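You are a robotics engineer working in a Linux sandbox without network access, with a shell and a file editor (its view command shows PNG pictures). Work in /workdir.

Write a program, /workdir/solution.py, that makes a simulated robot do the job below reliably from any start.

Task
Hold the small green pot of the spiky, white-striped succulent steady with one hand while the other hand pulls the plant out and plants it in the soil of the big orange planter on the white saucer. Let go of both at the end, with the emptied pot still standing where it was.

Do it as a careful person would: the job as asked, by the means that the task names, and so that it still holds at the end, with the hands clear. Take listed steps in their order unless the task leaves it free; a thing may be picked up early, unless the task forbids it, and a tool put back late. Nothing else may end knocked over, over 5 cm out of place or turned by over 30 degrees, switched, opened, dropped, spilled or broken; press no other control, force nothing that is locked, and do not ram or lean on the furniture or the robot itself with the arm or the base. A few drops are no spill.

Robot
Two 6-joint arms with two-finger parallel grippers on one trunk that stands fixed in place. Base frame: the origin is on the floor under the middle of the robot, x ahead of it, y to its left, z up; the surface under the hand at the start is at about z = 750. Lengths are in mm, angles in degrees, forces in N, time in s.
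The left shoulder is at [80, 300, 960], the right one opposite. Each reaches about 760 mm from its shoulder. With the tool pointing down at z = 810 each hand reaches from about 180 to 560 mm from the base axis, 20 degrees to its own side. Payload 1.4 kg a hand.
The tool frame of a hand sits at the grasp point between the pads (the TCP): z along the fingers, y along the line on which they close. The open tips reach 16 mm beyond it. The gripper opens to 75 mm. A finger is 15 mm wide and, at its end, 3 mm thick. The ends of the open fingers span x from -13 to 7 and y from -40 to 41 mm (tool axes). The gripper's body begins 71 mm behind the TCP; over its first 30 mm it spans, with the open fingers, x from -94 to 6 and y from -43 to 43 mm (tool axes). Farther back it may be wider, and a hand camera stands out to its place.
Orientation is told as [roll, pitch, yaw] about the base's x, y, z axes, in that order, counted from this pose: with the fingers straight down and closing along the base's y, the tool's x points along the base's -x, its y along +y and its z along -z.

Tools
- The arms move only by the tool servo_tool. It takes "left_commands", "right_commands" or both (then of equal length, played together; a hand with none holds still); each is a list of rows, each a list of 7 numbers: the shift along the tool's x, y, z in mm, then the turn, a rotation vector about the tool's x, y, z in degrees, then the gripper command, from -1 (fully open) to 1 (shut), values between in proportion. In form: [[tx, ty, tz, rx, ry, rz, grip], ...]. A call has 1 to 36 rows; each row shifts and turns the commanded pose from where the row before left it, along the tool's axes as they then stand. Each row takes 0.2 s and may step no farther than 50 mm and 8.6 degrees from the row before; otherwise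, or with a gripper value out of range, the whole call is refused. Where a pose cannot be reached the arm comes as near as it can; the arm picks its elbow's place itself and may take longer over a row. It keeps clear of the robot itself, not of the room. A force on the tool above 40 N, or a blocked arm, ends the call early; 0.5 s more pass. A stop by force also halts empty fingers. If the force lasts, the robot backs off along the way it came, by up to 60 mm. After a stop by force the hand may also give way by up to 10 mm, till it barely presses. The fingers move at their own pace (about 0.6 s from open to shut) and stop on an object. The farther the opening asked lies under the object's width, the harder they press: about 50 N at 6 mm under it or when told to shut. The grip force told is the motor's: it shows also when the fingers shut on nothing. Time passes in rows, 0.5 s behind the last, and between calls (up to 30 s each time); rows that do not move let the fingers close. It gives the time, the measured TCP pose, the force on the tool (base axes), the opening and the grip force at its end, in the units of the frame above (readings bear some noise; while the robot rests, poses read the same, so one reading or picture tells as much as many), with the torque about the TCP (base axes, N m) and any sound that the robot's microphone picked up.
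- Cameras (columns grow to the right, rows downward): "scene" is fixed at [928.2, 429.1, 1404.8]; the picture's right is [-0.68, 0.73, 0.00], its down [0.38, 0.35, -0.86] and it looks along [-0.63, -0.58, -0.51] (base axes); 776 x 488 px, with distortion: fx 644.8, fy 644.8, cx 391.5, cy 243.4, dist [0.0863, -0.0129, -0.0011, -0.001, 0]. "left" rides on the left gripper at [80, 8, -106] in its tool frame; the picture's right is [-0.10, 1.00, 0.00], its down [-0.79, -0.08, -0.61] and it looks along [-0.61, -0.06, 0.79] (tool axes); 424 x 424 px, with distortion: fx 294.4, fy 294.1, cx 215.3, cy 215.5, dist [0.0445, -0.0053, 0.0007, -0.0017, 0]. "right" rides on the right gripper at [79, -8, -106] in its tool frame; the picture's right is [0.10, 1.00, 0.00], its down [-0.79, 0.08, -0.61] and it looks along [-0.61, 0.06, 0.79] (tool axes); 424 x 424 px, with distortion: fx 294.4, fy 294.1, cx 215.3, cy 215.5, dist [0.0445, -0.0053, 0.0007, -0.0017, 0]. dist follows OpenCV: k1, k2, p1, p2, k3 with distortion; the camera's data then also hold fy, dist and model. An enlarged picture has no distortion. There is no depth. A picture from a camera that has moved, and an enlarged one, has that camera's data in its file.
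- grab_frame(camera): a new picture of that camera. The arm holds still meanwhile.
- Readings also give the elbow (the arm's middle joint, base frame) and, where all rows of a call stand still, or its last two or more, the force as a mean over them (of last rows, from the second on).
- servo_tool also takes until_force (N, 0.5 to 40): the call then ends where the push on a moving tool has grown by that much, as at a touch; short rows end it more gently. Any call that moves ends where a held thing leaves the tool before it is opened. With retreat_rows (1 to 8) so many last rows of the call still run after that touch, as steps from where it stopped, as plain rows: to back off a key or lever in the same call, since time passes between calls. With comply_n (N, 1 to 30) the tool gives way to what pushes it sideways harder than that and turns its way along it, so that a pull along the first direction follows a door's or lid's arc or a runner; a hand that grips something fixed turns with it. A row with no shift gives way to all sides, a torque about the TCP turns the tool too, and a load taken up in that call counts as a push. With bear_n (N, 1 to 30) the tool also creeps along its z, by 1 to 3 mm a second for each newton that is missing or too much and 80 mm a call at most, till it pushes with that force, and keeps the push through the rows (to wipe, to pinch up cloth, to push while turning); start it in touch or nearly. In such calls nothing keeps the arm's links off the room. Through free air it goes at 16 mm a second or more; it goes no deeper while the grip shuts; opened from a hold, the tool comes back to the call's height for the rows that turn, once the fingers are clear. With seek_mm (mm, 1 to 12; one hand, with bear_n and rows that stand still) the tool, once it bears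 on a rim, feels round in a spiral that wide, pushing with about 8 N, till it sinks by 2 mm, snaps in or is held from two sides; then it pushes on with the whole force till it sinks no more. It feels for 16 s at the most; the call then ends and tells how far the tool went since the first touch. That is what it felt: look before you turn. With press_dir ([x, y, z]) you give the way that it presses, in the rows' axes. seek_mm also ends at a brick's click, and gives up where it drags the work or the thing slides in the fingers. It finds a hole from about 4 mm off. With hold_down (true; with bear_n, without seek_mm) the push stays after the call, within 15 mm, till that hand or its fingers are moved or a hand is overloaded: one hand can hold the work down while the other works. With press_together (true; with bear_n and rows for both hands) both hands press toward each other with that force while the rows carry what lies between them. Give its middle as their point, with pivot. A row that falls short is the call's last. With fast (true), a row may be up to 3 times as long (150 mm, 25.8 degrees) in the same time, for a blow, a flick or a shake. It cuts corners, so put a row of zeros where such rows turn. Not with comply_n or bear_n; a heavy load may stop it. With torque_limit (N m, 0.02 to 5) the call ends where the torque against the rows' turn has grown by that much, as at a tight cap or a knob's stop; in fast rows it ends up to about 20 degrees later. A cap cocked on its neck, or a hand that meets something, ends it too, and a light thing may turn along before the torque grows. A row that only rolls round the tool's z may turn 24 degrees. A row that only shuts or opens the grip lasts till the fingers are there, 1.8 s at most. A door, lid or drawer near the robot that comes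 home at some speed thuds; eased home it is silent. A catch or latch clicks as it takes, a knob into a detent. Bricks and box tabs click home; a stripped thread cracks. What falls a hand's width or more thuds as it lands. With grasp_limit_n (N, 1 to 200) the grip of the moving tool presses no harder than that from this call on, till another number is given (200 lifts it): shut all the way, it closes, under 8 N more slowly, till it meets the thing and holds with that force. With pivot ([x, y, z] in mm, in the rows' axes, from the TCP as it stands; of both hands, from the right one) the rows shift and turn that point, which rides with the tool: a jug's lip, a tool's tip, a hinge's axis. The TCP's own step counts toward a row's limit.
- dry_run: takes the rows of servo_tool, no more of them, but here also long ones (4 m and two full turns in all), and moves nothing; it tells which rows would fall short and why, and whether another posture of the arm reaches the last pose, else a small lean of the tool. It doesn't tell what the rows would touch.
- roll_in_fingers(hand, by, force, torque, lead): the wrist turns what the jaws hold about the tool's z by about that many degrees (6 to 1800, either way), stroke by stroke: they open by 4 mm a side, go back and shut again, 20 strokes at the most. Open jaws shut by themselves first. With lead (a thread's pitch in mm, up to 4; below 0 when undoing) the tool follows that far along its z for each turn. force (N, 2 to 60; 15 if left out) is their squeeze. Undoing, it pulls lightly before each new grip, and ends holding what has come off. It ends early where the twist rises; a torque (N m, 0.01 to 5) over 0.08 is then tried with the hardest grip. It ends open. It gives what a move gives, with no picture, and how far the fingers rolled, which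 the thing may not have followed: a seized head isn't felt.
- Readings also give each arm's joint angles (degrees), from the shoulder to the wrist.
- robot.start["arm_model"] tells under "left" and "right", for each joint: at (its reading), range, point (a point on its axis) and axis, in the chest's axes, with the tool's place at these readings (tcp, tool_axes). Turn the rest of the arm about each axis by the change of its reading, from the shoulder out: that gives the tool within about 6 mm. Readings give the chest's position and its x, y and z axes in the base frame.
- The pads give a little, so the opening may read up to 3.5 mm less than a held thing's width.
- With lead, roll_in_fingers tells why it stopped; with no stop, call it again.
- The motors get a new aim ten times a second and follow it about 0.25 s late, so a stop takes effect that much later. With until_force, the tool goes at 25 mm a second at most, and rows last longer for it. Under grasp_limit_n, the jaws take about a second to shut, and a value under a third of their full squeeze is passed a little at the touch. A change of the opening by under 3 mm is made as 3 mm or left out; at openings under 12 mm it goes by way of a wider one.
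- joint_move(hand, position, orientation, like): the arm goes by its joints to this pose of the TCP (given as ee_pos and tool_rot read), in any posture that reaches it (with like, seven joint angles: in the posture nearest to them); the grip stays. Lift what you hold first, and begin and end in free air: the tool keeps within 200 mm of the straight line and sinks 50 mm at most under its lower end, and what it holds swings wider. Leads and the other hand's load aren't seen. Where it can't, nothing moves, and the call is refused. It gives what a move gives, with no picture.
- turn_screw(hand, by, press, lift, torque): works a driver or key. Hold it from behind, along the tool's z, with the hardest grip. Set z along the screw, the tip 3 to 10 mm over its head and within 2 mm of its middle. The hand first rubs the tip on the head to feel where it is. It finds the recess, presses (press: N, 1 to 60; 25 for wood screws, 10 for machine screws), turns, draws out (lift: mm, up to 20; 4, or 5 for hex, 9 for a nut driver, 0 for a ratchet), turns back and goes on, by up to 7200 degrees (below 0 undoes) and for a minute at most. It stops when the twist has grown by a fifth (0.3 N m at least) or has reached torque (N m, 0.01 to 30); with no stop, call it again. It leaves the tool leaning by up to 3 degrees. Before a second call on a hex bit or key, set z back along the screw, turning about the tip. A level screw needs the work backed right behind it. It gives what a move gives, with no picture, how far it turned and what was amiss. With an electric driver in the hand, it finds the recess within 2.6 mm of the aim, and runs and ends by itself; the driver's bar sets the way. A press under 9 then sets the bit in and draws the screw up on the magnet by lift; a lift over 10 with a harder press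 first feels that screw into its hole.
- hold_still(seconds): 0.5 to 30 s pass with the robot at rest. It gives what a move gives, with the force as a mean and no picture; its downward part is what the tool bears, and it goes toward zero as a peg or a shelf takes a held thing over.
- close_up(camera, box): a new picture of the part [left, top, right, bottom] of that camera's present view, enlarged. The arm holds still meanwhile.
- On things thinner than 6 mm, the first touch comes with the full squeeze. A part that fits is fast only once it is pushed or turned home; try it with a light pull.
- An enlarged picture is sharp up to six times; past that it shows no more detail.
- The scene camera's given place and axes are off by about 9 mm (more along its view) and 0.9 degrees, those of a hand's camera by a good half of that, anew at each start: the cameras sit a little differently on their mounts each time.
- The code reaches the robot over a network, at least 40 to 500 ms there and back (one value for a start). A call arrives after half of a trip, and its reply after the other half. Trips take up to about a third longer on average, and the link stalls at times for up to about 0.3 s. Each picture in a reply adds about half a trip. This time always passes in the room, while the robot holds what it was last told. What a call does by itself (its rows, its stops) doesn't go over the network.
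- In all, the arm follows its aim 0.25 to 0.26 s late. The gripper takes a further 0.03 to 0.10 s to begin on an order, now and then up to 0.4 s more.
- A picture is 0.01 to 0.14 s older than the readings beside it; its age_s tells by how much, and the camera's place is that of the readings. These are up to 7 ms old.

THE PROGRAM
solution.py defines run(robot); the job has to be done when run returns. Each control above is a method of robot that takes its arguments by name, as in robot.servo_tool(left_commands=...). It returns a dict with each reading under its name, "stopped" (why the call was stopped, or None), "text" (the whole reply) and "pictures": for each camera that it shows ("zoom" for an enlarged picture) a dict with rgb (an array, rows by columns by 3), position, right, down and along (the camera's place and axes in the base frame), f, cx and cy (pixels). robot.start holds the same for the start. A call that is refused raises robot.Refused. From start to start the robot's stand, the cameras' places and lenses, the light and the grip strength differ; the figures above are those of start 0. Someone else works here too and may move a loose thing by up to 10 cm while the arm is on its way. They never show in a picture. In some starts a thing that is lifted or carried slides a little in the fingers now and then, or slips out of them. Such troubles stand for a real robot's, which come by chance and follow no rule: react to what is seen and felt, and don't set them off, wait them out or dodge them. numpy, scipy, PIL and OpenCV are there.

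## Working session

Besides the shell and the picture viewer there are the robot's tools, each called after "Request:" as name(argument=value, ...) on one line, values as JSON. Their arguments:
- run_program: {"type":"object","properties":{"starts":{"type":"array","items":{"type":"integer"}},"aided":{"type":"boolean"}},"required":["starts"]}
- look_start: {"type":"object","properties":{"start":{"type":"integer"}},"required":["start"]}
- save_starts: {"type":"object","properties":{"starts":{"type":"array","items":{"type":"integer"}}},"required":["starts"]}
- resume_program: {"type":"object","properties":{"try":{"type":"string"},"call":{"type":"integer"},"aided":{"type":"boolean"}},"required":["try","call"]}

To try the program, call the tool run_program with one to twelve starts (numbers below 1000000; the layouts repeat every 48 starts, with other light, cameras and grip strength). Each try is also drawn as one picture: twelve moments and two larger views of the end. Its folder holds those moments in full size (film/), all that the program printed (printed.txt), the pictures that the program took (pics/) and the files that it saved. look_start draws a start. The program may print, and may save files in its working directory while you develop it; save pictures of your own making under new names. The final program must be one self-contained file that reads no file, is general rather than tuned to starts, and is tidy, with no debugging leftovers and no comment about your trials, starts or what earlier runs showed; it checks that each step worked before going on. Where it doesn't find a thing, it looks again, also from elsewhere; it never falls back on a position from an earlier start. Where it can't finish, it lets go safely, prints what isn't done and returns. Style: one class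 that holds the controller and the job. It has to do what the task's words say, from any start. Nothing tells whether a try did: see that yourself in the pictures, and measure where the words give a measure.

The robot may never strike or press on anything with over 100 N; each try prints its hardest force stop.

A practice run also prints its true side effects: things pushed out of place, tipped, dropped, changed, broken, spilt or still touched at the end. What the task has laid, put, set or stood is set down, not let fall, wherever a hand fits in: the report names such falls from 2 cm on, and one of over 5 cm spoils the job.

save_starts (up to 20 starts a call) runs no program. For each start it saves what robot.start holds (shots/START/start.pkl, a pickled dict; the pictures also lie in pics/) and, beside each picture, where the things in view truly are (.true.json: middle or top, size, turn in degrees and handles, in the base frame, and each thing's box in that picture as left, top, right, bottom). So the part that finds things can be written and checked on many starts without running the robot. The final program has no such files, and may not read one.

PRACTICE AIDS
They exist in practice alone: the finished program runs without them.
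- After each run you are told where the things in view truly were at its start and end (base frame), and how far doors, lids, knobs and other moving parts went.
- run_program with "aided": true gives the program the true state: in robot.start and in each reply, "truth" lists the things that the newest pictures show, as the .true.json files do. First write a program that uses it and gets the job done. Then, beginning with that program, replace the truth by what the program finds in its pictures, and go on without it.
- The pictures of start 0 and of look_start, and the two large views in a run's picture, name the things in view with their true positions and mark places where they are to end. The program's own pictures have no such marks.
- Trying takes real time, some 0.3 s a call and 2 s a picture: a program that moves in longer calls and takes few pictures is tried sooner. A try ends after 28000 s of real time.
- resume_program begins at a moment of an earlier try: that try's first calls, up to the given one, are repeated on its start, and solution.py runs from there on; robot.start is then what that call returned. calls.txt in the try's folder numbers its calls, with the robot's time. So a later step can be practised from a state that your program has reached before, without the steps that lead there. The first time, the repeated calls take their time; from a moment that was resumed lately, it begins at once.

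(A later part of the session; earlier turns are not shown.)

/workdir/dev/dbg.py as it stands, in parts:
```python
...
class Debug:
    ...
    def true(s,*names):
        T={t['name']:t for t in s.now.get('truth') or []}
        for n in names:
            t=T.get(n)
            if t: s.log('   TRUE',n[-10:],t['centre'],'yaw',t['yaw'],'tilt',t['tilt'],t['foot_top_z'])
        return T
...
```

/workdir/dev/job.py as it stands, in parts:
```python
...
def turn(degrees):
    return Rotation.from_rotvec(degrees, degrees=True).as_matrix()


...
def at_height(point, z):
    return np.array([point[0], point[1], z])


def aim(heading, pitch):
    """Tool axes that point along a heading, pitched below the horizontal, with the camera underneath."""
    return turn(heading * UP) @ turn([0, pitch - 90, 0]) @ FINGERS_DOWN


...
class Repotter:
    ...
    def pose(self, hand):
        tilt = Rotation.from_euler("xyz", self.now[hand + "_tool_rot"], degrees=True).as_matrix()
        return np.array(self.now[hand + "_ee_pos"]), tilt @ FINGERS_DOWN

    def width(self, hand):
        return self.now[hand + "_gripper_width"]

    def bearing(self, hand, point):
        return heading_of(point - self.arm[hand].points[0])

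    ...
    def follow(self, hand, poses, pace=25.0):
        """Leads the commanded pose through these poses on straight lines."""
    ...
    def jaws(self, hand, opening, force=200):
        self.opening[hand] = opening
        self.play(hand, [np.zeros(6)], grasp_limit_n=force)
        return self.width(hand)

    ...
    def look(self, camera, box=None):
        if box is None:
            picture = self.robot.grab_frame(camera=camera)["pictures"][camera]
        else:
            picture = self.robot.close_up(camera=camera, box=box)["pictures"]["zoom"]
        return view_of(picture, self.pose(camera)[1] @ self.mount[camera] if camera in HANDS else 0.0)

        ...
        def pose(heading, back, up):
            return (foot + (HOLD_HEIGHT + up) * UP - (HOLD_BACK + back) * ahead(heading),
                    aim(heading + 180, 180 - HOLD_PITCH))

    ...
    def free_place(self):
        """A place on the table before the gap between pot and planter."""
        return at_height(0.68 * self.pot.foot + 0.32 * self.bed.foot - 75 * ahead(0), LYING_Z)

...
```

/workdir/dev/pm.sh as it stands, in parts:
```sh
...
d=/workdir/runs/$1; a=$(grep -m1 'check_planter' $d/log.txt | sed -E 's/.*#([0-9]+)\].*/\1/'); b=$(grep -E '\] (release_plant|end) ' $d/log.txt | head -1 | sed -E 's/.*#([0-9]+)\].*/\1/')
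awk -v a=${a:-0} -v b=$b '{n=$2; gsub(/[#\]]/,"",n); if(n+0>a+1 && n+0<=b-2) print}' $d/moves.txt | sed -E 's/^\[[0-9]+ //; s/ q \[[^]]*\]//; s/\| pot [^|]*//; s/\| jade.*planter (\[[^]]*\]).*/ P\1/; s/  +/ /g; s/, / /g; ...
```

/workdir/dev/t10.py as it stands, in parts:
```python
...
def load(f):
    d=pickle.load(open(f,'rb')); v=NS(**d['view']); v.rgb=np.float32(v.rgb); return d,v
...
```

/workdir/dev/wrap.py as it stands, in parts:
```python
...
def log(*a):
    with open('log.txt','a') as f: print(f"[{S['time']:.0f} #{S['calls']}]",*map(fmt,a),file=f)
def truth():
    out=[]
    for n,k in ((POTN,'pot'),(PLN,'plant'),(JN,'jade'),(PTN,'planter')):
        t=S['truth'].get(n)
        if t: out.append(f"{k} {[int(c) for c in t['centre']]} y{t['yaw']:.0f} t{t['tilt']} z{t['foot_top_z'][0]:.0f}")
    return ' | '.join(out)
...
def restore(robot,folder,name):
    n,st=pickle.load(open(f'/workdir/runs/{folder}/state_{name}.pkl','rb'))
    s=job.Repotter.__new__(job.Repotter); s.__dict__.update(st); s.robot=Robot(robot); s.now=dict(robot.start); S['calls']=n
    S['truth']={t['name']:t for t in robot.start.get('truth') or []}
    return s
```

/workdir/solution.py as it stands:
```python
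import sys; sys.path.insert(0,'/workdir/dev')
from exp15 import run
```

View /workdir/runs/050_start38/film.png

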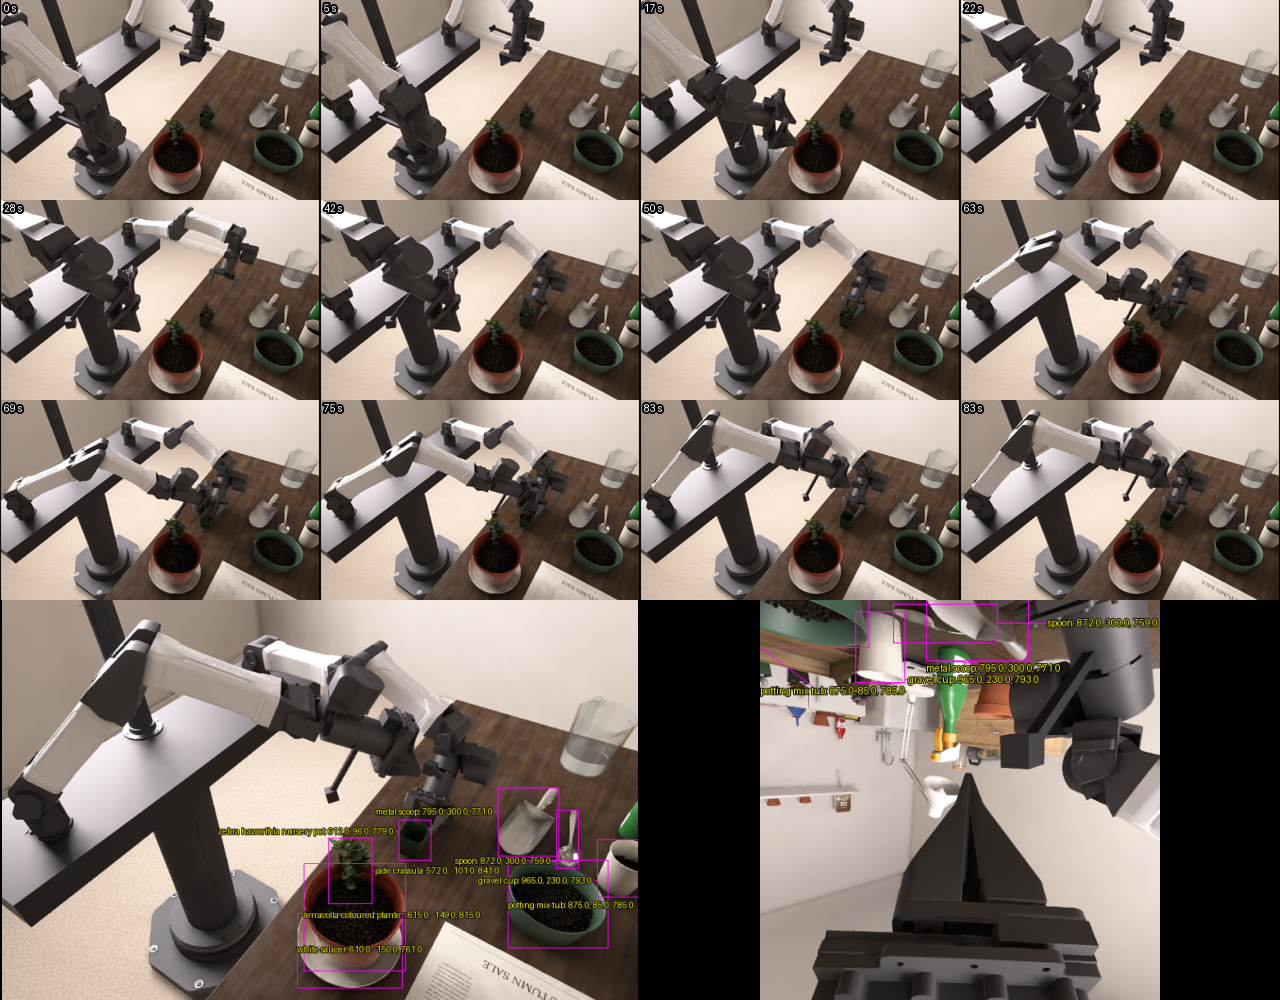

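```bash
cd /workdir; echo "dict(folder='049_start38',cp=(5.9,4.5,28.4),rot=(2.1,-2.9,0.3),path=[(-5,-60,-12),(-15,-65,122)])" > dev/params.txt
```

```text
(no output)
```

Request:
resume_program(try="049_start38", call=69, aided=true)

```text
start 38: the program ran to its end; ended at 84 s after 3 calls; force stops 0; side effects: pot spare is still touched; haworthia is still touched; haworthia was dropped, not set down; picture: runs/051_start38/film.png
truly, at the start (base frame, mm): zebra haworthia nursery pot middle [610.0, 100.0, 779.0], turned -90.0 degrees; zebra haworthia middle [610.0, 98.0, 806.0], turned -90.0 degrees; jade crassula middle [572.0, -101.0, 841.0], turned -90.0 degrees; terracotta-coloured planter middle [615.0, -149.0, 815.0], turned -90.0 degrees; white saucer middle [610.0, -150.0, 761.0], turned -90.0 degrees; metal scoop middle [795.0, 300.0, 771.0], turned 82.0 degrees
truly, at the end (base frame, mm): zebra haworthia nursery pot middle [612.0, 96.0, 779.0], turned -89.0 degrees; zebra haworthia middle [547.0, 130.0, 776.0], turned 12.0 degrees; jade crassula middle [572.0, -101.0, 841.0], turned -90.0 degrees; terracotta-coloured planter middle [615.0, -149.0, 815.0], turned -90.0 degrees; metal scoop middle [795.0, 300.0, 771.0], turned 82.0 degrees; potting mix tub middle [875.0, 85.0, 785.0], turned -90.0 degrees; white saucer middle [610.0, -150.0, 761.0], turned -90.0 degrees; spoon middle [872.0, 300.0, 759.0], turned -84.0 degrees; gravel cup middle [965.0, 230.0, 793.0], turned -90.0 degrees
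{'folder': '049_start38', 'cp': (5.9, 4.5, 28.4), 'rot': (2.1, -2.9, 0.3), 'path': [(-5, -60, -12), (-15, -65, 122)]}
TROUBLE the right hand stopped in row 11 (right hand): the held thing left the tool
```

```bash
cd /workdir; cut -c1-300 runs/051*/moves.txt; cat runs/051*/log.txt | cut -c1-250
```

```text
[82 #63] r 18 p [608.5  52.4 955.1] c-p [0. 0. 0.] rot [0. 0. 0.] F [-3.6 -2.  -2.2] q [30.1 45.4  0.  69.4  0.7 79.5 -0.8] w 20.7 | pot [612, 96, 779] y-89 t0 z750 | plant [547, 130, 776] y12 t85 z735 | jade [572, -101, 841] y-90 t0 z757 | planter [615, -149, 815] y-90 t0 z754
[82 #63] STOPPED stopped in row 11 (right hand): the held thing left the tool; the commanded pose is now the measured one
[84 #65] end pot [612, 96, 779] y-89 t0 z750 | plant [547, 130, 776] y12 t85 z735 | jade [572, -101, 841] y-90 t0 z757 | planter [615, -149, 815] y-90 t0 z754
```

```bash
cd /workdir; cat > dev/exp15.py <<'E'
import wrap as W,job,numpy as np
from job import *
def run(robot):
    P=eval(open('/workdir/dev/params.txt').read())
    s=W.restore(robot,P['folder'],'shut_on'); print(P)
    at,axes=s.pose('right'); s.command['right']=(at+P['cp'],turn(P['rot'])@axes)
    at,axes=s.command['right'][0],axes
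    try:
        if 'force' in P: s.jaws('right',0,P['force'])
        for d in P['path']: s.follow('right',[(at+np.array(d),axes)],12)
    except Trouble as t: print('TROUBLE',t)
    for i in range(3): s.look('scene'); W.log('end',W.truth())
E
echo "dict(folder='049_start38',cp=(5.9,4.5,28.4),rot=(2.1,-2.9,0.3),path=[(-5,-80,-12)]+[(-5,-80,z) for z in range(-6,70,6)])" > dev/params.txt
```

```text
(no output)
```

Request:
resume_program(try="049_start38", call=69, aided=true)

```text
start 38: the program ran to its end; ended at 83 s after 4 calls; force stops 0; side effects: haworthia on the floor; pot spare is still touched; haworthia was dropped, not set down; picture: runs/052_start38/film.png
truly, at the start (base frame, mm): zebra haworthia nursery pot middle [610.0, 100.0, 779.0], turned -90.0 degrees; zebra haworthia middle [610.0, 98.0, 806.0], turned -90.0 degrees; jade crassula middle [572.0, -101.0, 841.0], turned -90.0 degrees; terracotta-coloured planter middle [615.0, -149.0, 815.0], turned -90.0 degrees; white saucer middle [610.0, -150.0, 761.0], turned -90.0 degrees; metal scoop middle [795.0, 300.0, 771.0], turned 82.0 degrees
truly, at the end (base frame, mm): zebra haworthia nursery pot middle [612.0, 96.0, 779.0], turned -89.0 degrees; zebra haworthia middle [315.0, -35.0, 24.0], turned 142.0 degrees; jade crassula middle [572.0, -101.0, 841.0], turned -90.0 degrees; terracotta-coloured planter middle [615.0, -149.0, 815.0], turned -90.0 degrees; white saucer middle [610.0, -150.0, 761.0], turned -90.0 degrees; metal scoop middle [795.0, 300.0, 771.0], turned 82.0 degrees; potting mix tub middle [875.0, 85.0, 785.0], turned -90.0 degrees; spoon middle [872.0, 300.0, 759.0], turned -84.0 degrees; gravel cup middle [965.0, 230.0, 793.0], turned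 -90.0 degrees
{'folder': '049_start38', 'cp': (5.9, 4.5, 28.4), 'rot': (2.1, -2.9, 0.3), 'path': [(-5, -80, -12), (-5, -80, -6), (-5, -80, 0), (-5, -80, 6), (-5, -80, 12), (-5, -80, 18), (-5, -80, 24), (-5, -80, 30), (-5, -80, 36), (-5, -80, 42), (-5, -80, 48), (-5, -80, 54), (-5, -80, 60), (-5, -80, 66)]}
TROUBLE the right hand stopped in row 7 (right hand): the held thing left the tool
```

```bash
cd /workdir; cut -c1-300 runs/052*/moves.txt | sed -E 's/ q \[[^]]*\]//; s/\| jade.*//; s/ rot \[[^]]*\]//'; cat runs/052*/log.txt | cut -c1-150
```

```text
[82 #63] r 7 p [610.7  33.8 911.5] c-p [0. 0. 0.] F [ 1.9  0.7 -0.2] w 0.0 | pot [612, 96, 779] y-89 t0 z750 | plant [315, -35, 24] y142 t81 z-16 
[82 #63] STOPPED stopped in row 7 (right hand): the held thing left the tool; the commanded pose is now the measured one
[82 #64] end pot [612, 96, 779] y-89 t0 z750 | plant [315, -35, 24] y142 t81 z-16 | jade [572, -101, 841] y-90 t0 z757 | planter [615, -149, 815] y-90
[82 #65] end pot [612, 96, 779] y-89 t0 z750 | plant [315, -35, 24] y142 t81 z-16 | jade [572, -101, 841] y-90 t0 z757 | planter [615, -149, 815] y-90
[82 #66] end pot [612, 96, 779] y-89 t0 z750 | plant [315, -35, 24] y142 t81 z-16 | jade [572, -101, 841] y-90 t0 z757 | planter [615, -149, 815] y-90
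```

```bash
cd /workdir; echo "dict(folder='049_start38',force=10,cp=(5.9,4.5,28.4),rot=(2.1,-2.9,0.3),path=[(-5,-y,-12) for y in (40,50,60,66,72,78,84)]+[(-5,-84,z) for z in range(-6,70,6)])" > dev/params.txt
```

```text
(no output)
```

Request:
resume_program(try="049_start38", call=69, aided=true)

```text
start 38: the program ran to its end; ended at 86 s after 8 calls; force stops 0; side effects: pot spare is still touched; picture: runs/053_start38/film.png
truly, at the start (base frame, mm): zebra haworthia nursery pot middle [610.0, 100.0, 779.0], turned -90.0 degrees; zebra haworthia middle [610.0, 98.0, 806.0], turned -90.0 degrees; jade crassula middle [572.0, -101.0, 841.0], turned -90.0 degrees; terracotta-coloured planter middle [615.0, -149.0, 815.0], turned -90.0 degrees; white saucer middle [610.0, -150.0, 761.0], turned -90.0 degrees; metal scoop middle [795.0, 300.0, 771.0], turned 82.0 degrees
truly, at the end (base frame, mm): zebra haworthia nursery pot middle [612.0, 96.0, 779.0], turned -89.0 degrees; zebra haworthia middle [566.0, 16.0, 803.0], turned -93.0 degrees; jade crassula middle [572.0, -101.0, 841.0], turned -90.0 degrees; terracotta-coloured planter middle [615.0, -149.0, 815.0], turned -90.0 degrees; white saucer middle [610.0, -150.0, 761.0], turned -90.0 degrees; metal scoop middle [795.0, 300.0, 771.0], turned 82.0 degrees; potting mix tub middle [875.0, 85.0, 785.0], turned -90.0 degrees; spoon middle [872.0, 300.0, 759.0], turned -84.0 degrees; gravel cup middle [965.0, 230.0, 793.0], turned -90.0 degrees
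{'folder': '049_start38', 'force': 10, 'cp': (5.9, 4.5, 28.4), 'rot': (2.1, -2.9, 0.3), 'path': [(-5, -40, -12), (-5, -50, -12), (-5, -60, -12), (-5, -66, -12), (-5, -72, -12), (-5, -78, -12), (-5, -84, -12), (-5, -84, -6), (-5, -84, 0), (-5, -84, 6), (-5, -84, 12), (-5, -84, 18), (-5, -84, 24), (-5, -84, 30), (-5, -84, 36), (-5, -84, 42), (-5, -84, 48), (-5, -84, 54), (-5, -84, 60), (-5, -84, 66)]}
TROUBLE the right hand stopped in row 1 (right hand): the held thing left the tool
```

```bash
cd /workdir; cut -c1-300 runs/053*/moves.txt | sed -E 's/ q \[[^]]*\]//; s/\| jade.*//; s/ rot \[[^]]*\]//'; cat runs/053*/log.txt | cut -c1-150
```

```text
[80 #63] r 1 p [612.8 107.9 905.2] c-p [ 5.6  4.8 28.1] F [-1.1 -0.6 -3. ] w 56.4 | pot [612, 96, 779] y-89 t0 z750 | plant [610, 92, 871] y-89 t1 z816 
[81 #64] r 4 p [609.9  72.6 905.5] c-p [ 3.5  0.1 15.8] F [11.4  8.3 -1.6] w 56.4 | pot [612, 96, 779] y-89 t0 z750 | plant [604, 59, 871] y-89 t3 z816 
[82 #65] r 1 p [609.7  62.  904.5] c-p [ 3.7  0.7 16.8] F [ 8.4  5.3 -2.5] w 56.4 | pot [612, 96, 779] y-89 t0 z750 | plant [604, 48, 871] y-89 t3 z816 
[83 #66] r 1 p [609.5  53.5 906. ] c-p [ 3.9 -0.8 15.3] F [ 7.4  4.8 -1.1] w 56.4 | pot [612, 96, 779] y-89 t0 z750 | plant [604, 40, 873] y-89 t3 z818 
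[85 #67] r 1 p [610.6  48.  909.6] c-p [0. 0. 0.] F [-4.4 -1.7  0.1] w 37.7 | pot [612, 96, 779] y-89 t0 z750 | plant [566, 16, 803] y-93 t0 z750 
[80 #63] jaws right -> 56.40 
[85 #67] STOPPED stopped in row 1 (right hand): the held thing left the tool; the commanded pose is now the measured one
[85 #68] end pot [612, 96, 779] y-89 t0 z750 | plant [566, 16, 803] y-93 t0 z750 | jade [572, -101, 841] y-90 t0 z757 | planter [615, -149, 815] y-90 
[85 #69] end pot [612, 96, 779] y-89 t0 z750 | plant [566, 16, 803] y-93 t0 z750 | jade [572, -101, 841] y-90 t0 z757 | planter [615, -149, 815] y-90 
[85 #70] end pot [612, 96, 779] y-89 t0 z750 | plant [566, 16, 803] y-93 t0 z750 | jade [572, -101, 841] y-90 t0 z757 | planter [615, -149, 815] y-90 
```

```bash
cd /workdir; echo "dict(folder='049_start38',force=5,cp=(5.9,4.5,28.4),rot=(2.1,-2.9,0.3),path=[(-5,-y,-12) for y in (40,50,60,66,72,78,84)]+[(-5,-84,z) for z in range(-6,70,6)])" > dev/params.txt; cat > dev/l15.sh <<'E'
d=$(ls -d /workdir/runs/* | tail -1); cut -c1-300 $d/moves.txt | sed -E 's/ q \[[^]]*\]//; s/\| jade.*//; s/ rot \[[^]]*\]//' | tail -${1:-2}; tail -1 $d/log.txt | cut -c1-90
E
```

```text
(no output)
```

Request:
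resume_program(try="049_start38", call=69, aided=true)

```text
start 38: the program ran to its end; ended at 85 s after 8 calls; force stops 0; side effects: haworthia on the floor; pot spare is still touched; haworthia was dropped, not set down; picture: runs/054_start38/film.png
truly, at the start (base frame, mm): zebra haworthia nursery pot middle [610.0, 100.0, 779.0], turned -90.0 degrees; zebra haworthia middle [610.0, 98.0, 806.0], turned -90.0 degrees; jade crassula middle [572.0, -101.0, 841.0], turned -90.0 degrees; terracotta-coloured planter middle [615.0, -149.0, 815.0], turned -90.0 degrees; white saucer middle [610.0, -150.0, 761.0], turned -90.0 degrees; metal scoop middle [795.0, 300.0, 771.0], turned 82.0 degrees
truly, at the end (base frame, mm): zebra haworthia nursery pot middle [612.0, 96.0, 779.0], turned -89.0 degrees; zebra haworthia middle [638.0, -455.0, 26.0], turned 146.0 degrees; jade crassula middle [572.0, -101.0, 841.0], turned -90.0 degrees; terracotta-coloured planter middle [615.0, -149.0, 815.0], turned -90.0 degrees; white saucer middle [610.0, -150.0, 761.0], turned -90.0 degrees; metal scoop middle [795.0, 300.0, 771.0], turned 82.0 degrees; potting mix tub middle [875.0, 85.0, 785.0], turned -90.0 degrees; spoon middle [872.0, 300.0, 759.0], turned -84.0 degrees; gravel cup middle [965.0, 230.0, 793.0], turned -90.0 degrees
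{'folder': '049_start38', 'force': 5, 'cp': (5.9, 4.5, 28.4), 'rot': (2.1, -2.9, 0.3), 'path': [(-5, -40, -12), (-5, -50, -12), (-5, -60, -12), (-5, -66, -12), (-5, -72, -12), (-5, -78, -12), (-5, -84, -12), (-5, -84, -6), (-5, -84, 0), (-5, -84, 6), (-5, -84, 12), (-5, -84, 18), (-5, -84, 24), (-5, -84, 30), (-5, -84, 36), (-5, -84, 42), (-5, -84, 48), (-5, -84, 54), (-5, -84, 60), (-5, -84, 66)]}
TROUBLE the right hand stopped in row 1 (right hand): the held thing left the tool
```

```bash
cd /workdir; bash dev/l15.sh; echo "dict(folder='049_start38',force=10,cp=(5.9,4.5,28.4),rot=(2.1,-2.9,0.3),path=[(0,-22,10),(-5,-25,122)])" > dev/params.txt
```

```text
[83 #66] r 1 p [608.8  53.4 905.8] c-p [ 4.6 -0.7 15.5] F [10.3  6.4 -2. ] w 56.8 | pot [612, 96, 779] y-89 t0 z750 | plant [604, 40, 872] y-89 t3 z817 
[85 #67] r 1 p [608.8  47.4 906.4] c-p [0. 0. 0.] F [-8.8 -4.3  0.1] w 41.5 | pot [612, 96, 779] y-89 t0 z750 | plant [429, -215, 59] y-173 t14 z-3 
[85 #70] end pot [612, 96, 779] y-89 t0 z750 | plant [638, -455, 26] y146 t84 z-11 | jade 
```

Request:
resume_program(try="049_start38", call=69, aided=true)

```text
start 38: the program ran to its end; ended at 84 s after 6 calls; force stops 0; side effects: haworthia on the floor; pot spare is still touched; haworthia was dropped, not set down; picture: runs/055_start38/film.png
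truly, at the start (base frame, mm): zebra haworthia nursery pot middle [610.0, 100.0, 779.0], turned -90.0 degrees; zebra haworthia middle [610.0, 98.0, 806.0], turned -90.0 degrees; jade crassula middle [572.0, -101.0, 841.0], turned -90.0 degrees; terracotta-coloured planter middle [615.0, -149.0, 815.0], turned -90.0 degrees; white saucer middle [610.0, -150.0, 761.0], turned -90.0 degrees; metal scoop middle [795.0, 300.0, 771.0], turned 82.0 degrees
truly, at the end (base frame, mm): zebra haworthia nursery pot middle [612.0, 96.0, 779.0], turned -89.0 degrees; zebra haworthia middle [-28.0, 611.0, 27.0], turned 132.0 degrees; jade crassula middle [572.0, -101.0, 841.0], turned -90.0 degrees; metal scoop middle [795.0, 300.0, 771.0], turned 82.0 degrees; potting mix tub middle [875.0, 85.0, 785.0], turned -90.0 degrees; terracotta-coloured planter middle [615.0, -149.0, 815.0], turned -90.0 degrees; white saucer middle [610.0, -150.0, 761.0], turned -90.0 degrees; spoon middle [872.0, 300.0, 759.0], turned -84.0 degrees; gravel cup middle [965.0, 230.0, 793.0], turned -90.0 degrees; plant mister trigger middle [965.0, 361.0, 930.0], turned to -0.0 degrees (shut 0.0, open 20.0)
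truly, parts that move: plant mister trigger turns from 0 (shut) to 20 (open) degrees: -0 at the start, -0 to -0 on the way, -0 at the end
{'folder': '049_start38', 'force': 10, 'cp': (5.9, 4.5, 28.4), 'rot': (2.1, -2.9, 0.3), 'path': [(0, -22, 10), (-5, -25, 122)]}
TROUBLE the right hand stopped in row 6 (right hand): the held thing left the tool
```

```bash
cd /workdir; bash dev/l15.sh
```

```text
[81 #64] r 3 p [615.4  89.7 922. ] c-p [ 3.   1.  21.3] F [ 3.5  3.2 -2.3] w 56.4 | pot [612, 96, 779] y-89 t0 z750 | plant [610, 76, 888] y-89 t3 z833 
[83 #65] r 10 p [614.9  91.1 986.8] c-p [0. 0. 0.] F [1.5 0.7 1.1] w 37.7 | pot [612, 96, 779] y-89 t0 z750 | plant [-34, 416, 98] y90 t159 z33 
[83 #68] end pot [612, 96, 779] y-89 t0 z750 | plant [-40, 595, 31] y-137 t84 z-18 | jade 
```

```bash
cd /workdir; echo "dict(folder='049_start38',force=2,cp=(5.9,4.5,28.4),rot=(2.1,-2.9,0.3),path=[(-5,-y,-12) for y in (40,50,60,66,72,78,84)]+[(-5,-84,z) for z in range(-6,70,6)])" > dev/params.txt; python3 - <<'E'
import json
d=json.load(open('/workdir/shots/0/pics/000_scene.true.json'))
for t in (d if isinstance(d,list) else d.get('things',d)):
    if 'haw' in str(t): print(t)
E
grep -l 'left the tool' runs/*/log.txt
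```

```text
{'name': 'zebra haworthia nursery pot', 'centre': [510.0, 50.0, 779.0], 'size': [51.0, 51.0, 58.0], 'yaw': -90.0, 'tilt': 0, 'foot_top_z': [750.0, 808.0], 'box': [374, 403, 428, 465]}
{'name': 'zebra haworthia', 'centre': [510.0, 48.0, 806.0], 'size': [63.0, 61.0, 106.0], 'yaw': -90.0, 'tilt': 0, 'foot_top_z': [753.0, 859.0], 'box': [378, 371, 431, 437]}
runs/012_start11/log.txt
runs/020_start10/log.txt
runs/022_start10/log.txt
runs/023_start10/log.txt
runs/024_start10/log.txt
runs/025_start10/log.txt
runs/029_start10/log.txt
runs/030_start20/log.txt
runs/036_start28/log.txt
runs/039_start33/log.txt
runs/049_start38/log.txt
runs/050_start38/log.txt
runs/051_start38/log.txt
runs/052_start38/log.txt
runs/053_start38/log.txt
runs/054_start38/log.txt
runs/055_start38/log.txt
```

Request:
resume_program(try="049_start38", call=69, aided=true)

```text
start 38: the program ran to its end; ended at 86 s after 8 calls; force stops 0; side effects: haworthia on the floor; pot spare is still touched; picture: runs/056_start38/film.png
truly, at the start (base frame, mm): zebra haworthia nursery pot middle [610.0, 100.0, 779.0], turned -90.0 degrees; zebra haworthia middle [610.0, 98.0, 806.0], turned -90.0 degrees; jade crassula middle [572.0, -101.0, 841.0], turned -90.0 degrees; terracotta-coloured planter middle [615.0, -149.0, 815.0], turned -90.0 degrees; white saucer middle [610.0, -150.0, 761.0], turned -90.0 degrees; metal scoop middle [795.0, 300.0, 771.0], turned 82.0 degrees
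truly, at the end (base frame, mm): zebra haworthia nursery pot middle [612.0, 96.0, 779.0], turned -89.0 degrees; zebra haworthia middle [496.0, -305.0, 32.0], turned 17.0 degrees; jade crassula middle [572.0, -101.0, 841.0], turned -90.0 degrees; terracotta-coloured planter middle [615.0, -149.0, 815.0], turned -90.0 degrees; white saucer middle [610.0, -150.0, 761.0], turned -90.0 degrees; metal scoop middle [795.0, 300.0, 771.0], turned 82.0 degrees; potting mix tub middle [875.0, 85.0, 785.0], turned -90.0 degrees; spoon middle [872.0, 300.0, 759.0], turned -84.0 degrees; gravel cup middle [965.0, 230.0, 793.0], turned -90.0 degrees
{'folder': '049_start38', 'force': 2, 'cp': (5.9, 4.5, 28.4), 'rot': (2.1, -2.9, 0.3), 'path': [(-5, -40, -12), (-5, -50, -12), (-5, -60, -12), (-5, -66, -12), (-5, -72, -12), (-5, -78, -12), (-5, -84, -12), (-5, -84, -6), (-5, -84, 0), (-5, -84, 6), (-5, -84, 12), (-5, -84, 18), (-5, -84, 24), (-5, -84, 30), (-5, -84, 36), (-5, -84, 42), (-5, -84, 48), (-5, -84, 54), (-5, -84, 60), (-5, -84, 66)]}
TROUBLE the right hand stopped in row 1 (right hand): the held thing left the tool
```

```bash
cd /workdir; bash dev/l15.sh 6
```

```text
[80 #63] r 1 p [613.  107.5 905.8] c-p [ 5.4  5.2 27.5] F [ 9.2  6.  -2.7] w 56.8 | pot [612, 96, 779] y-89 t0 z750 | plant [610, 92, 871] y-89 t2 z816 
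[81 #64] r 4 p [610.6  73.6 905.2] c-p [ 2.8 -0.9 16.1] F [ 8.7  6.1 -2.1] w 56.8 | pot [612, 96, 779] y-89 t0 z750 | plant [605, 60, 871] y-89 t3 z816 
[82 #65] r 1 p [609.6  63.1 905.5] c-p [ 3.8 -0.4 15.8] F [ 7.8  5.3 -1.1] w 56.8 | pot [612, 96, 779] y-89 t0 z750 | plant [604, 49, 872] y-89 t3 z817 
[83 #66] r 1 p [609.4  53.6 905.8] c-p [ 4.  -0.9 15.5] F [ 7.   4.4 -1.6] w 56.8 | pot [612, 96, 779] y-89 t0 z750 | plant [604, 40, 873] y-89 t3 z818 
[85 #67] r 1 p [610.8  47.8 909.9] c-p [0. 0. 0.] F [-1.1 -0.8  0.2] w 35.7 | pot [612, 96, 779] y-89 t0 z750 | plant [426, -61, 97] y-106 t143 z29 
[85 #70] end pot [612, 96, 779] y-89 t0 z750 | plant [496, -303, 33] y17 t82 z-18 | jade [
```

```bash
cd /workdir; cat dev/pm.sh; for s in 45 41 43; do echo == $s; grep -E '\] r ' runs/049_start$s/moves.txt | tail -17 | head -14 | sed -E 's/ q \[[^]]*\]//; s/\| pot [^|]*//; s/ y-?[0-9]+ t[0-9]+ z[0-9]+ \| planter/ | P/; s/ y-[0-9]+ t0 z754//; s/jade/J/; s/plant //' | cut -c1-220; done
```

```text
#!/bin/bash
# moves of the planting
d=/workdir/runs/$1; a=$(grep -m1 'check_planter' $d/log.txt | sed -E 's/.*#([0-9]+)\].*/\1/'); b=$(grep -E '\] (release_plant|end) ' $d/log.txt | head -1 | sed -E 's/.*#([0-9]+)\].*/\1/')
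awk -v a=${a:-0} -v b=$b '{n=$2; gsub(/[#\]]/,"",n); if(n+0>a+1 && n+0<=b-2) print}' $d/moves.txt | sed -E 's/^\[[0-9]+ //; s/ q \[[^]]*\]//; s/\| pot [^|]*//; s/\| jade.*planter (\[[^]]*\]).*/ P\1/; s/  +/ /g; s/, / /g; s/\[ /[/g; s/ \]/]/g; s/\| plant//'
== 45
[85 #69] r 5 p [ 578.1 -152.2  936.2] c-p [ 0.2  0.6 -4.1] rot [ 0.3 -0.2  0.3] F [0.3 1.  0.6] w 55.4 | [577, -167, 906] y-71 t2 z851 | J [522, -101, 841] | P [565, -149, 815]
[86 #70] r 1 p [ 577.1 -150.9  931.4] c-p [ 1.1 -0.4 -2.4] rot [0.5 0.  0.3] F [ 0.8 -0.6  1.9] w 55.4 | [577, -167, 901] y-71 t2 z847 | J [522, -101, 841] | P [565, -149, 815]
[91 #72] r 21 p [ 577.  -151.6  919. ] c-p [ 1.6 -1.  -2. ] rot [ 0.2 -0.1  0.3] F [-8.8  0.8  0.1] w 54.4 | [578, -169, 890] y-74 t2 z835 | J [522, -101, 841] | P [565, -149, 815]
[97 #74] r 22 p [ 576.6 -152.5  909.7] c-p [ 2.2 -0.9 -4.7] rot [0.1 0.1 0.5] F [-6.3  0.7 -0.6] w 54.1 | [579, -171, 882] y-75 t4 z827 | J [522, -101, 841] | P [565, -149, 815]
[103 #76] r 23 p [ 577.8 -151.6  900.2] c-p [ 1.  -1.8 -7.2] rot [-0.3  0.8  0.1] F [-3.8  1.5  1.2] w 54.1 | [581, -170, 873] y-74 t4 z817 | J [522, -101, 841] | P [565, -150, 815]
[108 #78] r 21 p [ 579.  -151.9  890.4] c-p [-0.2 -1.5 -9.4] rot [-0.4  0.8  0.2] F [-4.1  0.2  2.3] w 53.4 | [584, -171, 865] y-75 t7 z808 | J [522, -101, 841] | P [565, -150, 815]
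[114 #79] r 23 p [ 580.8 -151.7  881.8] c-p [ -2.1  -1.3 -12.8] rot [-0.3  1.4 -0. ] F [-6.9  1.5  1.3] w 53.4 | [586, -171, 857] y-75 t7 z799 | J [522, -101, 841] | P [565, -150, 815]
[119 #80] r 23 p [ 581.8 -150.8  874.9] c-p [ -3.9  -1.7 -15.1] rot [-0.6  1.7  0.1] F [-5.   0.   5.3] w 53.4 | [587, -171, 850] y-75 t7 z792 | J [522, -102, 841] | P [565, -150, 815]
[124 #81] r 21 p [ 580.7 -151.1  873.3] c-p [ -4.4  -1.6 -15.8] rot [-0.3  2.2 -0.3] F [-8.8  1.5  2.7] w 53.4 | [586, -171, 848] y-74 t7 z790 | J [523, -102, 841] | P [566, -150, 815]
[126 #82] r 4 p [ 581.3 -150.4  876.3] c-p [-0.6 -0.7 -3. ] rot [-0.2 -0.  -0.4] F [-0.6  0.   0.1] w 53.4 | [586, -171, 850] y-74 t7 z792 | J [523, -102, 841] | P [566, -150, 815]
[127 #83] r 1 p [ 583.6 -151.2  877.7] c-p [-2.9  0.1 -4.4] rot [-0.3  0.6 -0.2] F [ 1.  -0.2  0. ] w 75.1 | [582, -169, 857] y-75 t10 z798 | J [522, -101, 841] | P [565, -149, 815]
[128 #84] r 6 p [ 581.5 -153.1  895.3] c-p [2.1 1.9 7.4] rot [ 0.2 -1.3  0.2] F [-4.8  0.3 -1.8] w 75.1 | [582, -168, 857] y-75 t10 z798 | J [522, -101, 842] | P [565, -149, 815]
[129 #85] r 1 p [ 582.4 -152.4  899.6] c-p [1.3 2.2 8.6] rot [ 0.2 -1.5  0.3] F [ 3.5 -0.7 -1.9] w 75.1 | [582, -168, 857] y-75 t10 z797 | J [522, -101, 841] | P [565, -149, 815]
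[130 #86] r 1 p [ 584.  -152.   904.8] c-p [-0.4  2.4  5.8] rot [ 0.2 -0.9  0.4] F [ 4.  -0.4 -0.5] w 75.1 | [582, -168, 857] y-75 t11 z797 | J [522, -101, 841] | P [565, -149, 815]
== 41
[76 #65] r 19 p [ 528.7 -152.  1051.9] c-p [ 1.8 -0.2  3.1] rot [ 0.2 -0.7  0.8] F [-6.   0.6 -3.4] w 54.6 | [525, -170, 1022] y-76 t4 z967 | J [472, -101, 841] | P [515, -149, 815]
[78 #66] r 7 p [ 530.5 -151.8  988.8] c-p [ 0.  -0.4 -2. ] rot [ 0.2 -0.6  0.7] F [ 1.6 -0.4  3.1] w 54.6 | [527, -170, 959] y-76 t4 z904 | J [472, -101, 841] | P [515, -149, 815]
[79 #67] r 6 p [ 530.1 -152.   937. ] c-p [ 0.4 -0.2 -2.2] rot [ 0.2 -0.5  0.6] F [-1.   0.9  2.1] w 54.6 | [528, -171, 907] y-76 t4 z852 | J [472, -101, 841] | P [515, -149, 815]
[86 #69] r 24 p [ 527.  -150.3  920.1] c-p [ 3.  -0.2  2.7] rot [ 0.  -0.4  0.4] F [-4.8  1.   0.5] w 53.9 | [528, -171, 893] y-75 t3 z838 | J [472, -101, 841] | P [515, -149, 815]
[92 #71] r 24 p [ 529.3 -149.4  911.4] c-p [ 0.7  0.2 -0.6] rot [0.3 0.3 0.2] F [-6.5 -0.3  0.5] w 53.9 | [531, -170, 884] y-75 t4 z829 | J [472, -101, 841] | P [515, -149, 815]
[98 #73] r 24 p [ 528.4 -148.4  899.7] c-p [ 1.6 -0.8 -0.9] rot [-0.5  0.3 -0.1] F [-7.5 -0.4  1.1] w 53.3 | [532, -171, 875] y-75 t7 z818 | J [472, -101, 841] | P [515, -149, 815]
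[104 #75] r 22 p [ 531.7 -148.5  890.6] c-p [-1.7 -0.7 -3.8] rot [-0.5  1.1 -0.1] F [-7.7  0.5  2.2] w 53.3 | [536, -170, 867] y-76 t8 z809 | J [472, -101, 841] | P [515, -150, 815]
[109 #76] r 23 p [ 531.4 -146.5  880.9] c-p [-2.5 -2.1 -6.1] rot [-0.7  1.4 -0.2] F [-4.2  0.6  3.4] w 53.0 | [536, -169, 858] y-76 t9 z799 | J [472, -101, 841] | P [515, -150, 815]
[114 #77] r 21 p [ 531.8 -146.6  874.9] c-p [-3.7 -3.  -9. ] rot [-0.8  2.  -0.6] F [-8.1  0.5  2.7] w 53.0 | [537, -170, 852] y-76 t9 z793 | J [472, -101, 841] | P [515, -150, 815]
[119 #78] r 24 p [ 531.9 -146.4  872.2] c-p [-4.8 -4.  -9.1] rot [-1.   2.3 -0.6] F [-5.7 -0.1  2. ] w 53.0 | [537, -170, 849] y-76 t9 z791 | J [473, -102, 841] | P [515, -150, 815]
[121 #79] r 3 p [ 532.8 -144.7  874.3] c-p [-0.9 -1.7 -2.1] rot [-0.3  0.4 -0.4] F [1.1 0.3 1. ] w 53.0 | [538, -168, 851] y-75 t9 z792 | J [473, -102, 841] | P [515, -150, 815]
[122 #80] r 1 p [ 534.8 -145.8  875.2] c-p [-2.9 -0.6 -3. ] rot [-0.2  0.8 -0.1] F [-2.6  0.5  1.5] w 75.0 | [536, -165, 859] y-76 t10 z799 | J [471, -100, 841] | P [514, -148, 815]
[124 #81] r 6 p [ 534.2 -146.8  888.9] c-p [ 0.6  1.  11.3] rot [ 0.2 -0.7  0. ] F [ 0.6  0.6 -2.7] w 75.0 | [536, -165, 858] y-77 t10 z799 | J [471, -100, 841] | P [514, -148, 815]
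[124 #82] r 1 p [ 534.5 -146.   897.6] c-p [ 0.1  0.7 11.1] rot [ 0.4 -0.9 -0. ] F [ 1.  -0.1 -5.1] w 75.0 | [536, -165, 858] y-77 t10 z799 | J [471, -100, 841] | P [514, -148, 815]
== 43
[83 #69] r 7 p [ 527.1 -149.8  997.4] c-p [ 0.6 -0.5 -2.6] rot [ 0.2 -0.1  0.7] F [2.1 0.3 1.5] w 55.2 | [527, -169, 962] y-66 t1 z908 | J [472, -101, 841] | P [515, -149, 815]
[85 #70] r 6 p [ 527.9 -149.7  944.8] c-p [-0.2 -0.6 -2. ] rot [ 0.2 -0.2  0.6] F [-1.9 -0.3  1.6] w 55.2 | [527, -170, 909] y-66 t1 z855 | J [472, -101, 841] | P [515, -149, 815]
[91 #72] r 24 p [ 525.1 -149.6  930.2] c-p [ 2.7 -1.   0.6] rot [ 0.3 -0.1  0.7] F [-6.9  1.4 -1.6] w 55.2 | [525, -169, 895] y-65 t1 z840 | J [472, -101, 841] | P [515, -149, 815]
[97 #74] r 24 p [ 526.8 -150.1  922. ] c-p [ 2.1 -2.  -3.2] rot [0.2 0.4 0.6] F [-5.8  0.6  0.2] w 55.2 | [527, -170, 886] y-65 t1 z833 | J [472, -101, 841] | P [515, -149, 815]
[103 #76] r 22 p [ 527.7 -148.9  912.8] c-p [ 1.3 -3.4 -6. ] rot [0.1 0.8 0.4] F [-7.5  1.8  0.7] w 55.2 | [528, -169, 877] y-65 t1 z824 | J [472, -101, 841] | P [515, -149, 815]
[108 #78] r 21 p [ 528.3 -148.3  902.4] c-p [ 0.7 -4.  -7.6] rot [-0.2  1.2  0.4] F [-6.2  0.8  1.8] w 55.2 | [529, -168, 867] y-65 t0 z813 | J [472, -101, 841] | P [515, -149, 815]
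[113 #79] r 21 p [ 529.6 -147.5  892.7] c-p [-0.5 -5.  -9.9] rot [0.1 1.5 0.2] F [-5.7  0.7  1.5] w 55.2 | [530, -167, 858] y-65 t1 z804 | J [472, -101, 841] | P [515, -149, 815]
[118 #80] r 21 p [ 529.6 -147.3  884.7] c-p [ -0.5  -5.8 -13.4] rot [-0.3  1.9  0.1] F [-5.2  0.6  0.9] w 55.2 | [530, -168, 849] y-65 t0 z796 | J [472, -101, 841] | P [515, -149, 815]
[123 #81] r 21 p [ 526.6 -147.4  877.4] c-p [ 2.5 -5.9 -9.6] rot [-0.5  0.6  0.2] F [-6.6  1.2  2.2] w 53.8 | [530, -168, 845] y-68 t4 z790 | J [472, -101, 841] | P [515, -149, 815]
[124 #82] r 3 p [ 525.4 -145.   879.6] c-p [ 1.2 -2.4 -2.2] rot [-0.4  0.2  0.2] F [ 5.9 -0.6 -1.4] w 53.8 | [530, -167, 846] y-68 t4 z790 | J [472, -101, 841] | P [515, -149, 815]
[126 #83] r 1 p [ 527.2 -146.1  880.2] c-p [-0.6 -1.3 -2.8] rot [-0.1  0.8  0.3] F [-1.6 -0.2 -1.1] w 74.8 | [527, -166, 854] y-65 t4 z798 | J [466, -98, 841] | P [510, -145, 815]
[127 #84] r 6 p [ 524.  -144.4  899.2] c-p [ 3.2 -1.7  6. ] rot [ 0.4 -0.5  0.2] F [ 0.5 -1.2 -2.3] w 74.8 | [527, -166, 854] y-65 t4 z798 | J [467, -97, 841] | P [510, -145, 815]
[128 #85] r 1 p [ 523.3 -144.8  902. ] c-p [ 4.9 -3.   7.7] rot [ 0.5 -1.   0.6] F [ 0.   0.1 -4.3] w 74.8 | [527, -166, 854] y-65 t4 z798 | J [467, -97, 841] | P [510, -145, 815]
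[129 #86] r 1 p [ 525.4 -145.9  905.7] c-p [ 4.3 -3.4  6.4] rot [ 0.7 -1.2  0.6] F [ 0.2  0.1 -0.2] w 74.8 | [527, -166, 854] y-65 t4 z798 | J [467, -97, 841] | P [510, -145, 815]
```

View /workdir/runs/049_start45/film.png

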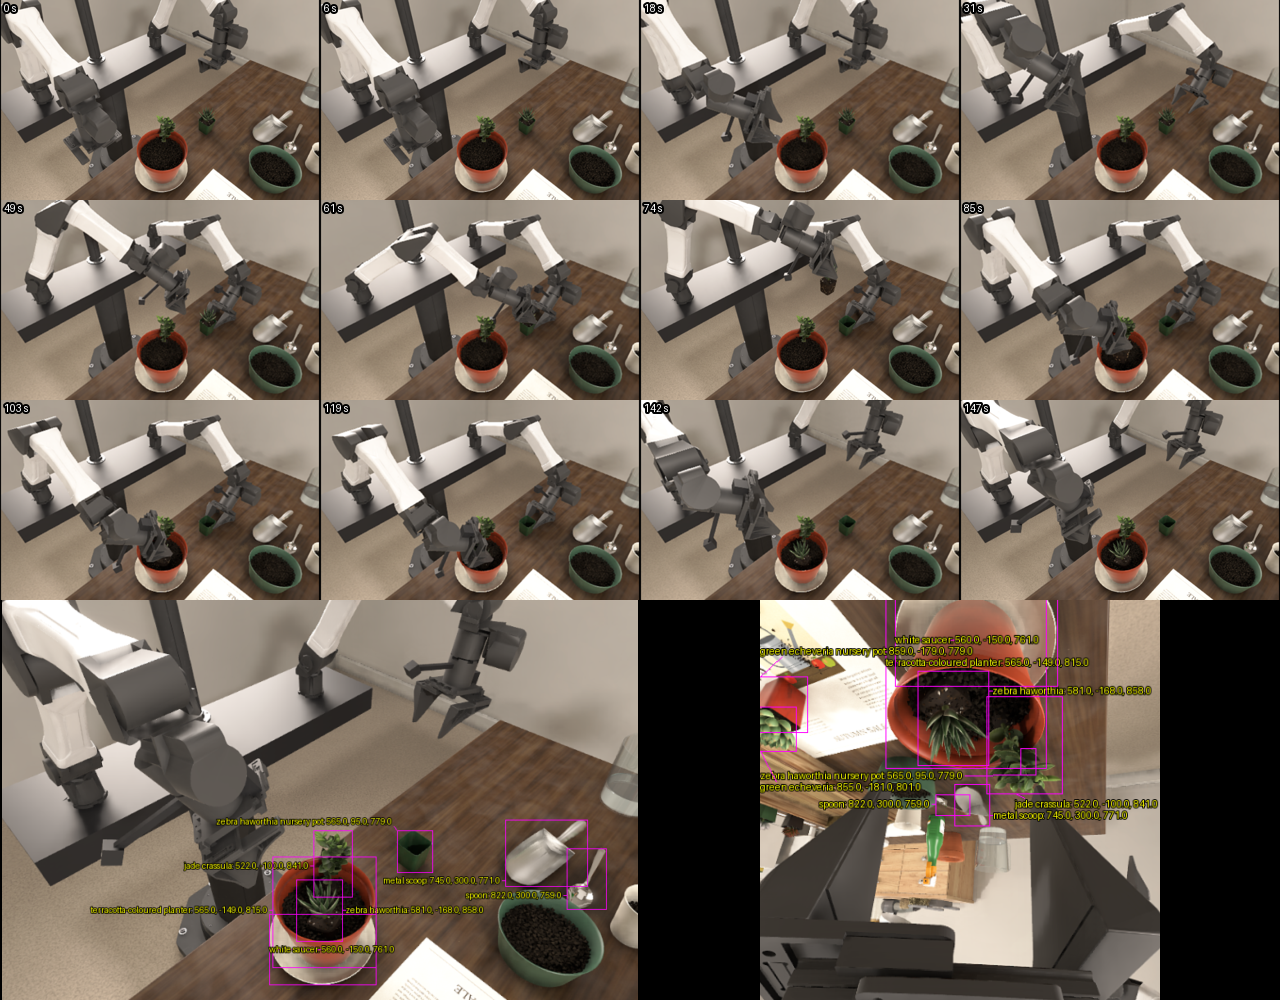

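```bash
cd /workdir; cat > dev/exp16.py <<'E'
import wrap as W,job,numpy as np
from job import *
def run(robot):
    P=eval(open('/workdir/dev/params.txt').read())
    s=W.restore(robot,P['folder'],'check_hold'); print(P)
    try:
        place=at_height(s.free_place(),900); b=s.bearing('right',place)
        s.follow('right',[(at_height(place,960),aim(b,40)),(place,aim(b,80))],12)
        for f in P['forces']:
            s.jaws('right',0,f); s.robot.hold_still(seconds=1); s.look('scene'); W.log('force',f,s.width('right'),W.truth())
        for p in (55,35,25):
            s.follow('right',[(place,aim(b,p))],12); W.log('pitch',p,s.width('right'),W.truth())
    except Trouble as t: print('TROUBLE',t)
    W.log('end',W.truth())
E
echo "dict(folder='042_start28',forces=(15,8,5,3,2,1))" > dev/params.txt; sed -i 's/exp15/exp16/' solution.py
```

```text
(no output)
```

Request:
resume_program(try="044_start28", call=61, aided=true)

```text
start 28: the program ran to its end; ended at 103 s after 22 calls; force stops 0; side effects: pot spare is still touched; haworthia is still touched; picture: runs/057_start28/film.png
truly, at the start (base frame, mm): zebra haworthia nursery pot middle [510.0, 100.0, 779.0], turned -90.0 degrees; zebra haworthia middle [510.0, 98.0, 806.0], turned -90.0 degrees; terracotta-coloured planter middle [515.0, -149.0, 815.0], turned -90.0 degrees; jade crassula middle [472.0, -101.0, 841.0], turned -90.0 degrees; white saucer middle [510.0, -150.0, 761.0], turned -90.0 degrees; metal scoop middle [695.0, 300.0, 771.0], turned 82.0 degrees; dusty empty nursery pot middle [734.0, -408.0, 773.0], turned -82.0 degrees; spoon middle [772.0, 300.0, 759.0], turned -84.0 degrees; green echeveria middle [805.0, -181.0, 801.0], turned -89.0 degrees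; watering jug middle [735.0, 585.0, 822.0], turned 110.0 degrees; green echeveria nursery pot middle [809.0, -179.0, 779.0], turned -89.0 degrees; potting mix tub middle [775.0, 85.0, 785.0], turned -90.0 degrees
truly, at the end (base frame, mm): zebra haworthia nursery pot middle [512.0, 97.0, 779.0], turned -90.0 degrees; zebra haworthia middle [428.0, 6.0, 858.0], turned -92.0 degrees; jade crassula middle [472.0, -101.0, 841.0], turned -90.0 degrees; terracotta-coloured planter middle [515.0, -149.0, 815.0], turned -90.0 degrees; white saucer middle [510.0, -150.0, 761.0], turned -90.0 degrees; potting mix tub middle [775.0, 85.0, 785.0], turned -90.0 degrees; gravel cup middle [865.0, 230.0, 793.0], turned -90.0 degrees
{'folder': '042_start28', 'forces': (15, 8, 5, 3, 2, 1)}
```

```bash
cd /workdir; bash dev/l15.sh 12
```

```text
[77 #62] r 16 p [432.4  18.2 902.3] c-p [ 1.9  0.4 -2.3] F [-11.6  -9.4  -4. ] w 56.5 | pot [512, 97, 779] y-90 t0 z750 | plant [409, -7, 890] y-79 t53 z823 
[79 #63] r 1 p [432.9  18.5 902.3] c-p [ 1.4  0.1 -2.3] F [-6.  -4.4 -1.1] w 56.8 | pot [512, 97, 779] y-90 t0 z750 | plant [409, -7, 890] y-79 t53 z823 
[82 #66] r 1 p [433.5  18.7 902.6] c-p [ 0.8 -0.1 -2.6] F [-5.  -4.1 -2.5] w 57.1 | pot [512, 97, 779] y-90 t0 z750 | plant [410, -7, 890] y-79 t53 z823 
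[85 #69] r 1 p [433.5  18.4 902.7] c-p [ 0.8  0.2 -2.7] F [-5.5 -4.8 -2.4] w 57.1 | pot [512, 97, 779] y-90 t0 z750 | plant [410, -7, 890] y-80 t53 z823 
[88 #72] r 1 p [433.6  18.4 902.7] c-p [ 0.7  0.2 -2.7] F [-5.  -4.2 -2.2] w 57.1 | pot [512, 97, 779] y-90 t0 z750 | plant [410, -7, 890] y-80 t53 z823 
[90 #75] r 1 p [433.5  18.5 902.8] c-p [ 0.8  0.1 -2.8] F [-0.7  0.   0.9] w 57.1 | pot [512, 97, 779] y-90 t0 z750 | plant [418, -3, 886] y-83 t41 z817 
[93 #78] r 1 p [433.1  18.8 902.5] c-p [ 1.2 -0.2 -2.5] F [-4.3 -4.3 -0.8] w 57.1 | pot [512, 97, 779] y-90 t0 z750 | plant [418, -3, 885] y-83 t41 z817 
[99 #81] r 5 p [431.   17.7 892.2] c-p [3.3 0.9 7.8] F [ 2.4  1.3 -1.7] w 57.1 | pot [512, 97, 779] y-90 t0 z750 | plant [422, -1, 867] y-90 t17 z803 
[101 #82] r 4 p [432.1  16.  891.9] c-p [2.2 2.6 8.1] F [ 0.5  2.3 -0.9] w 57.1 | pot [512, 97, 779] y-90 t0 z750 | plant [429, 4, 862] y-92 t3 z807 
[103 #83] r 2 p [431.5  16.6 891. ] c-p [2.8 2.  9. ] F [ 2.3  1.6 -1.8] w 56.8 | pot [512, 97, 779] y-90 t0 z750 | plant [428, 6, 858] y-92 t6 z801 
[103 #83] end pot [512, 97, 779] y-90 t0 z750 | plant [428, 6, 858] y-92 t6 z801 | jade [4
```

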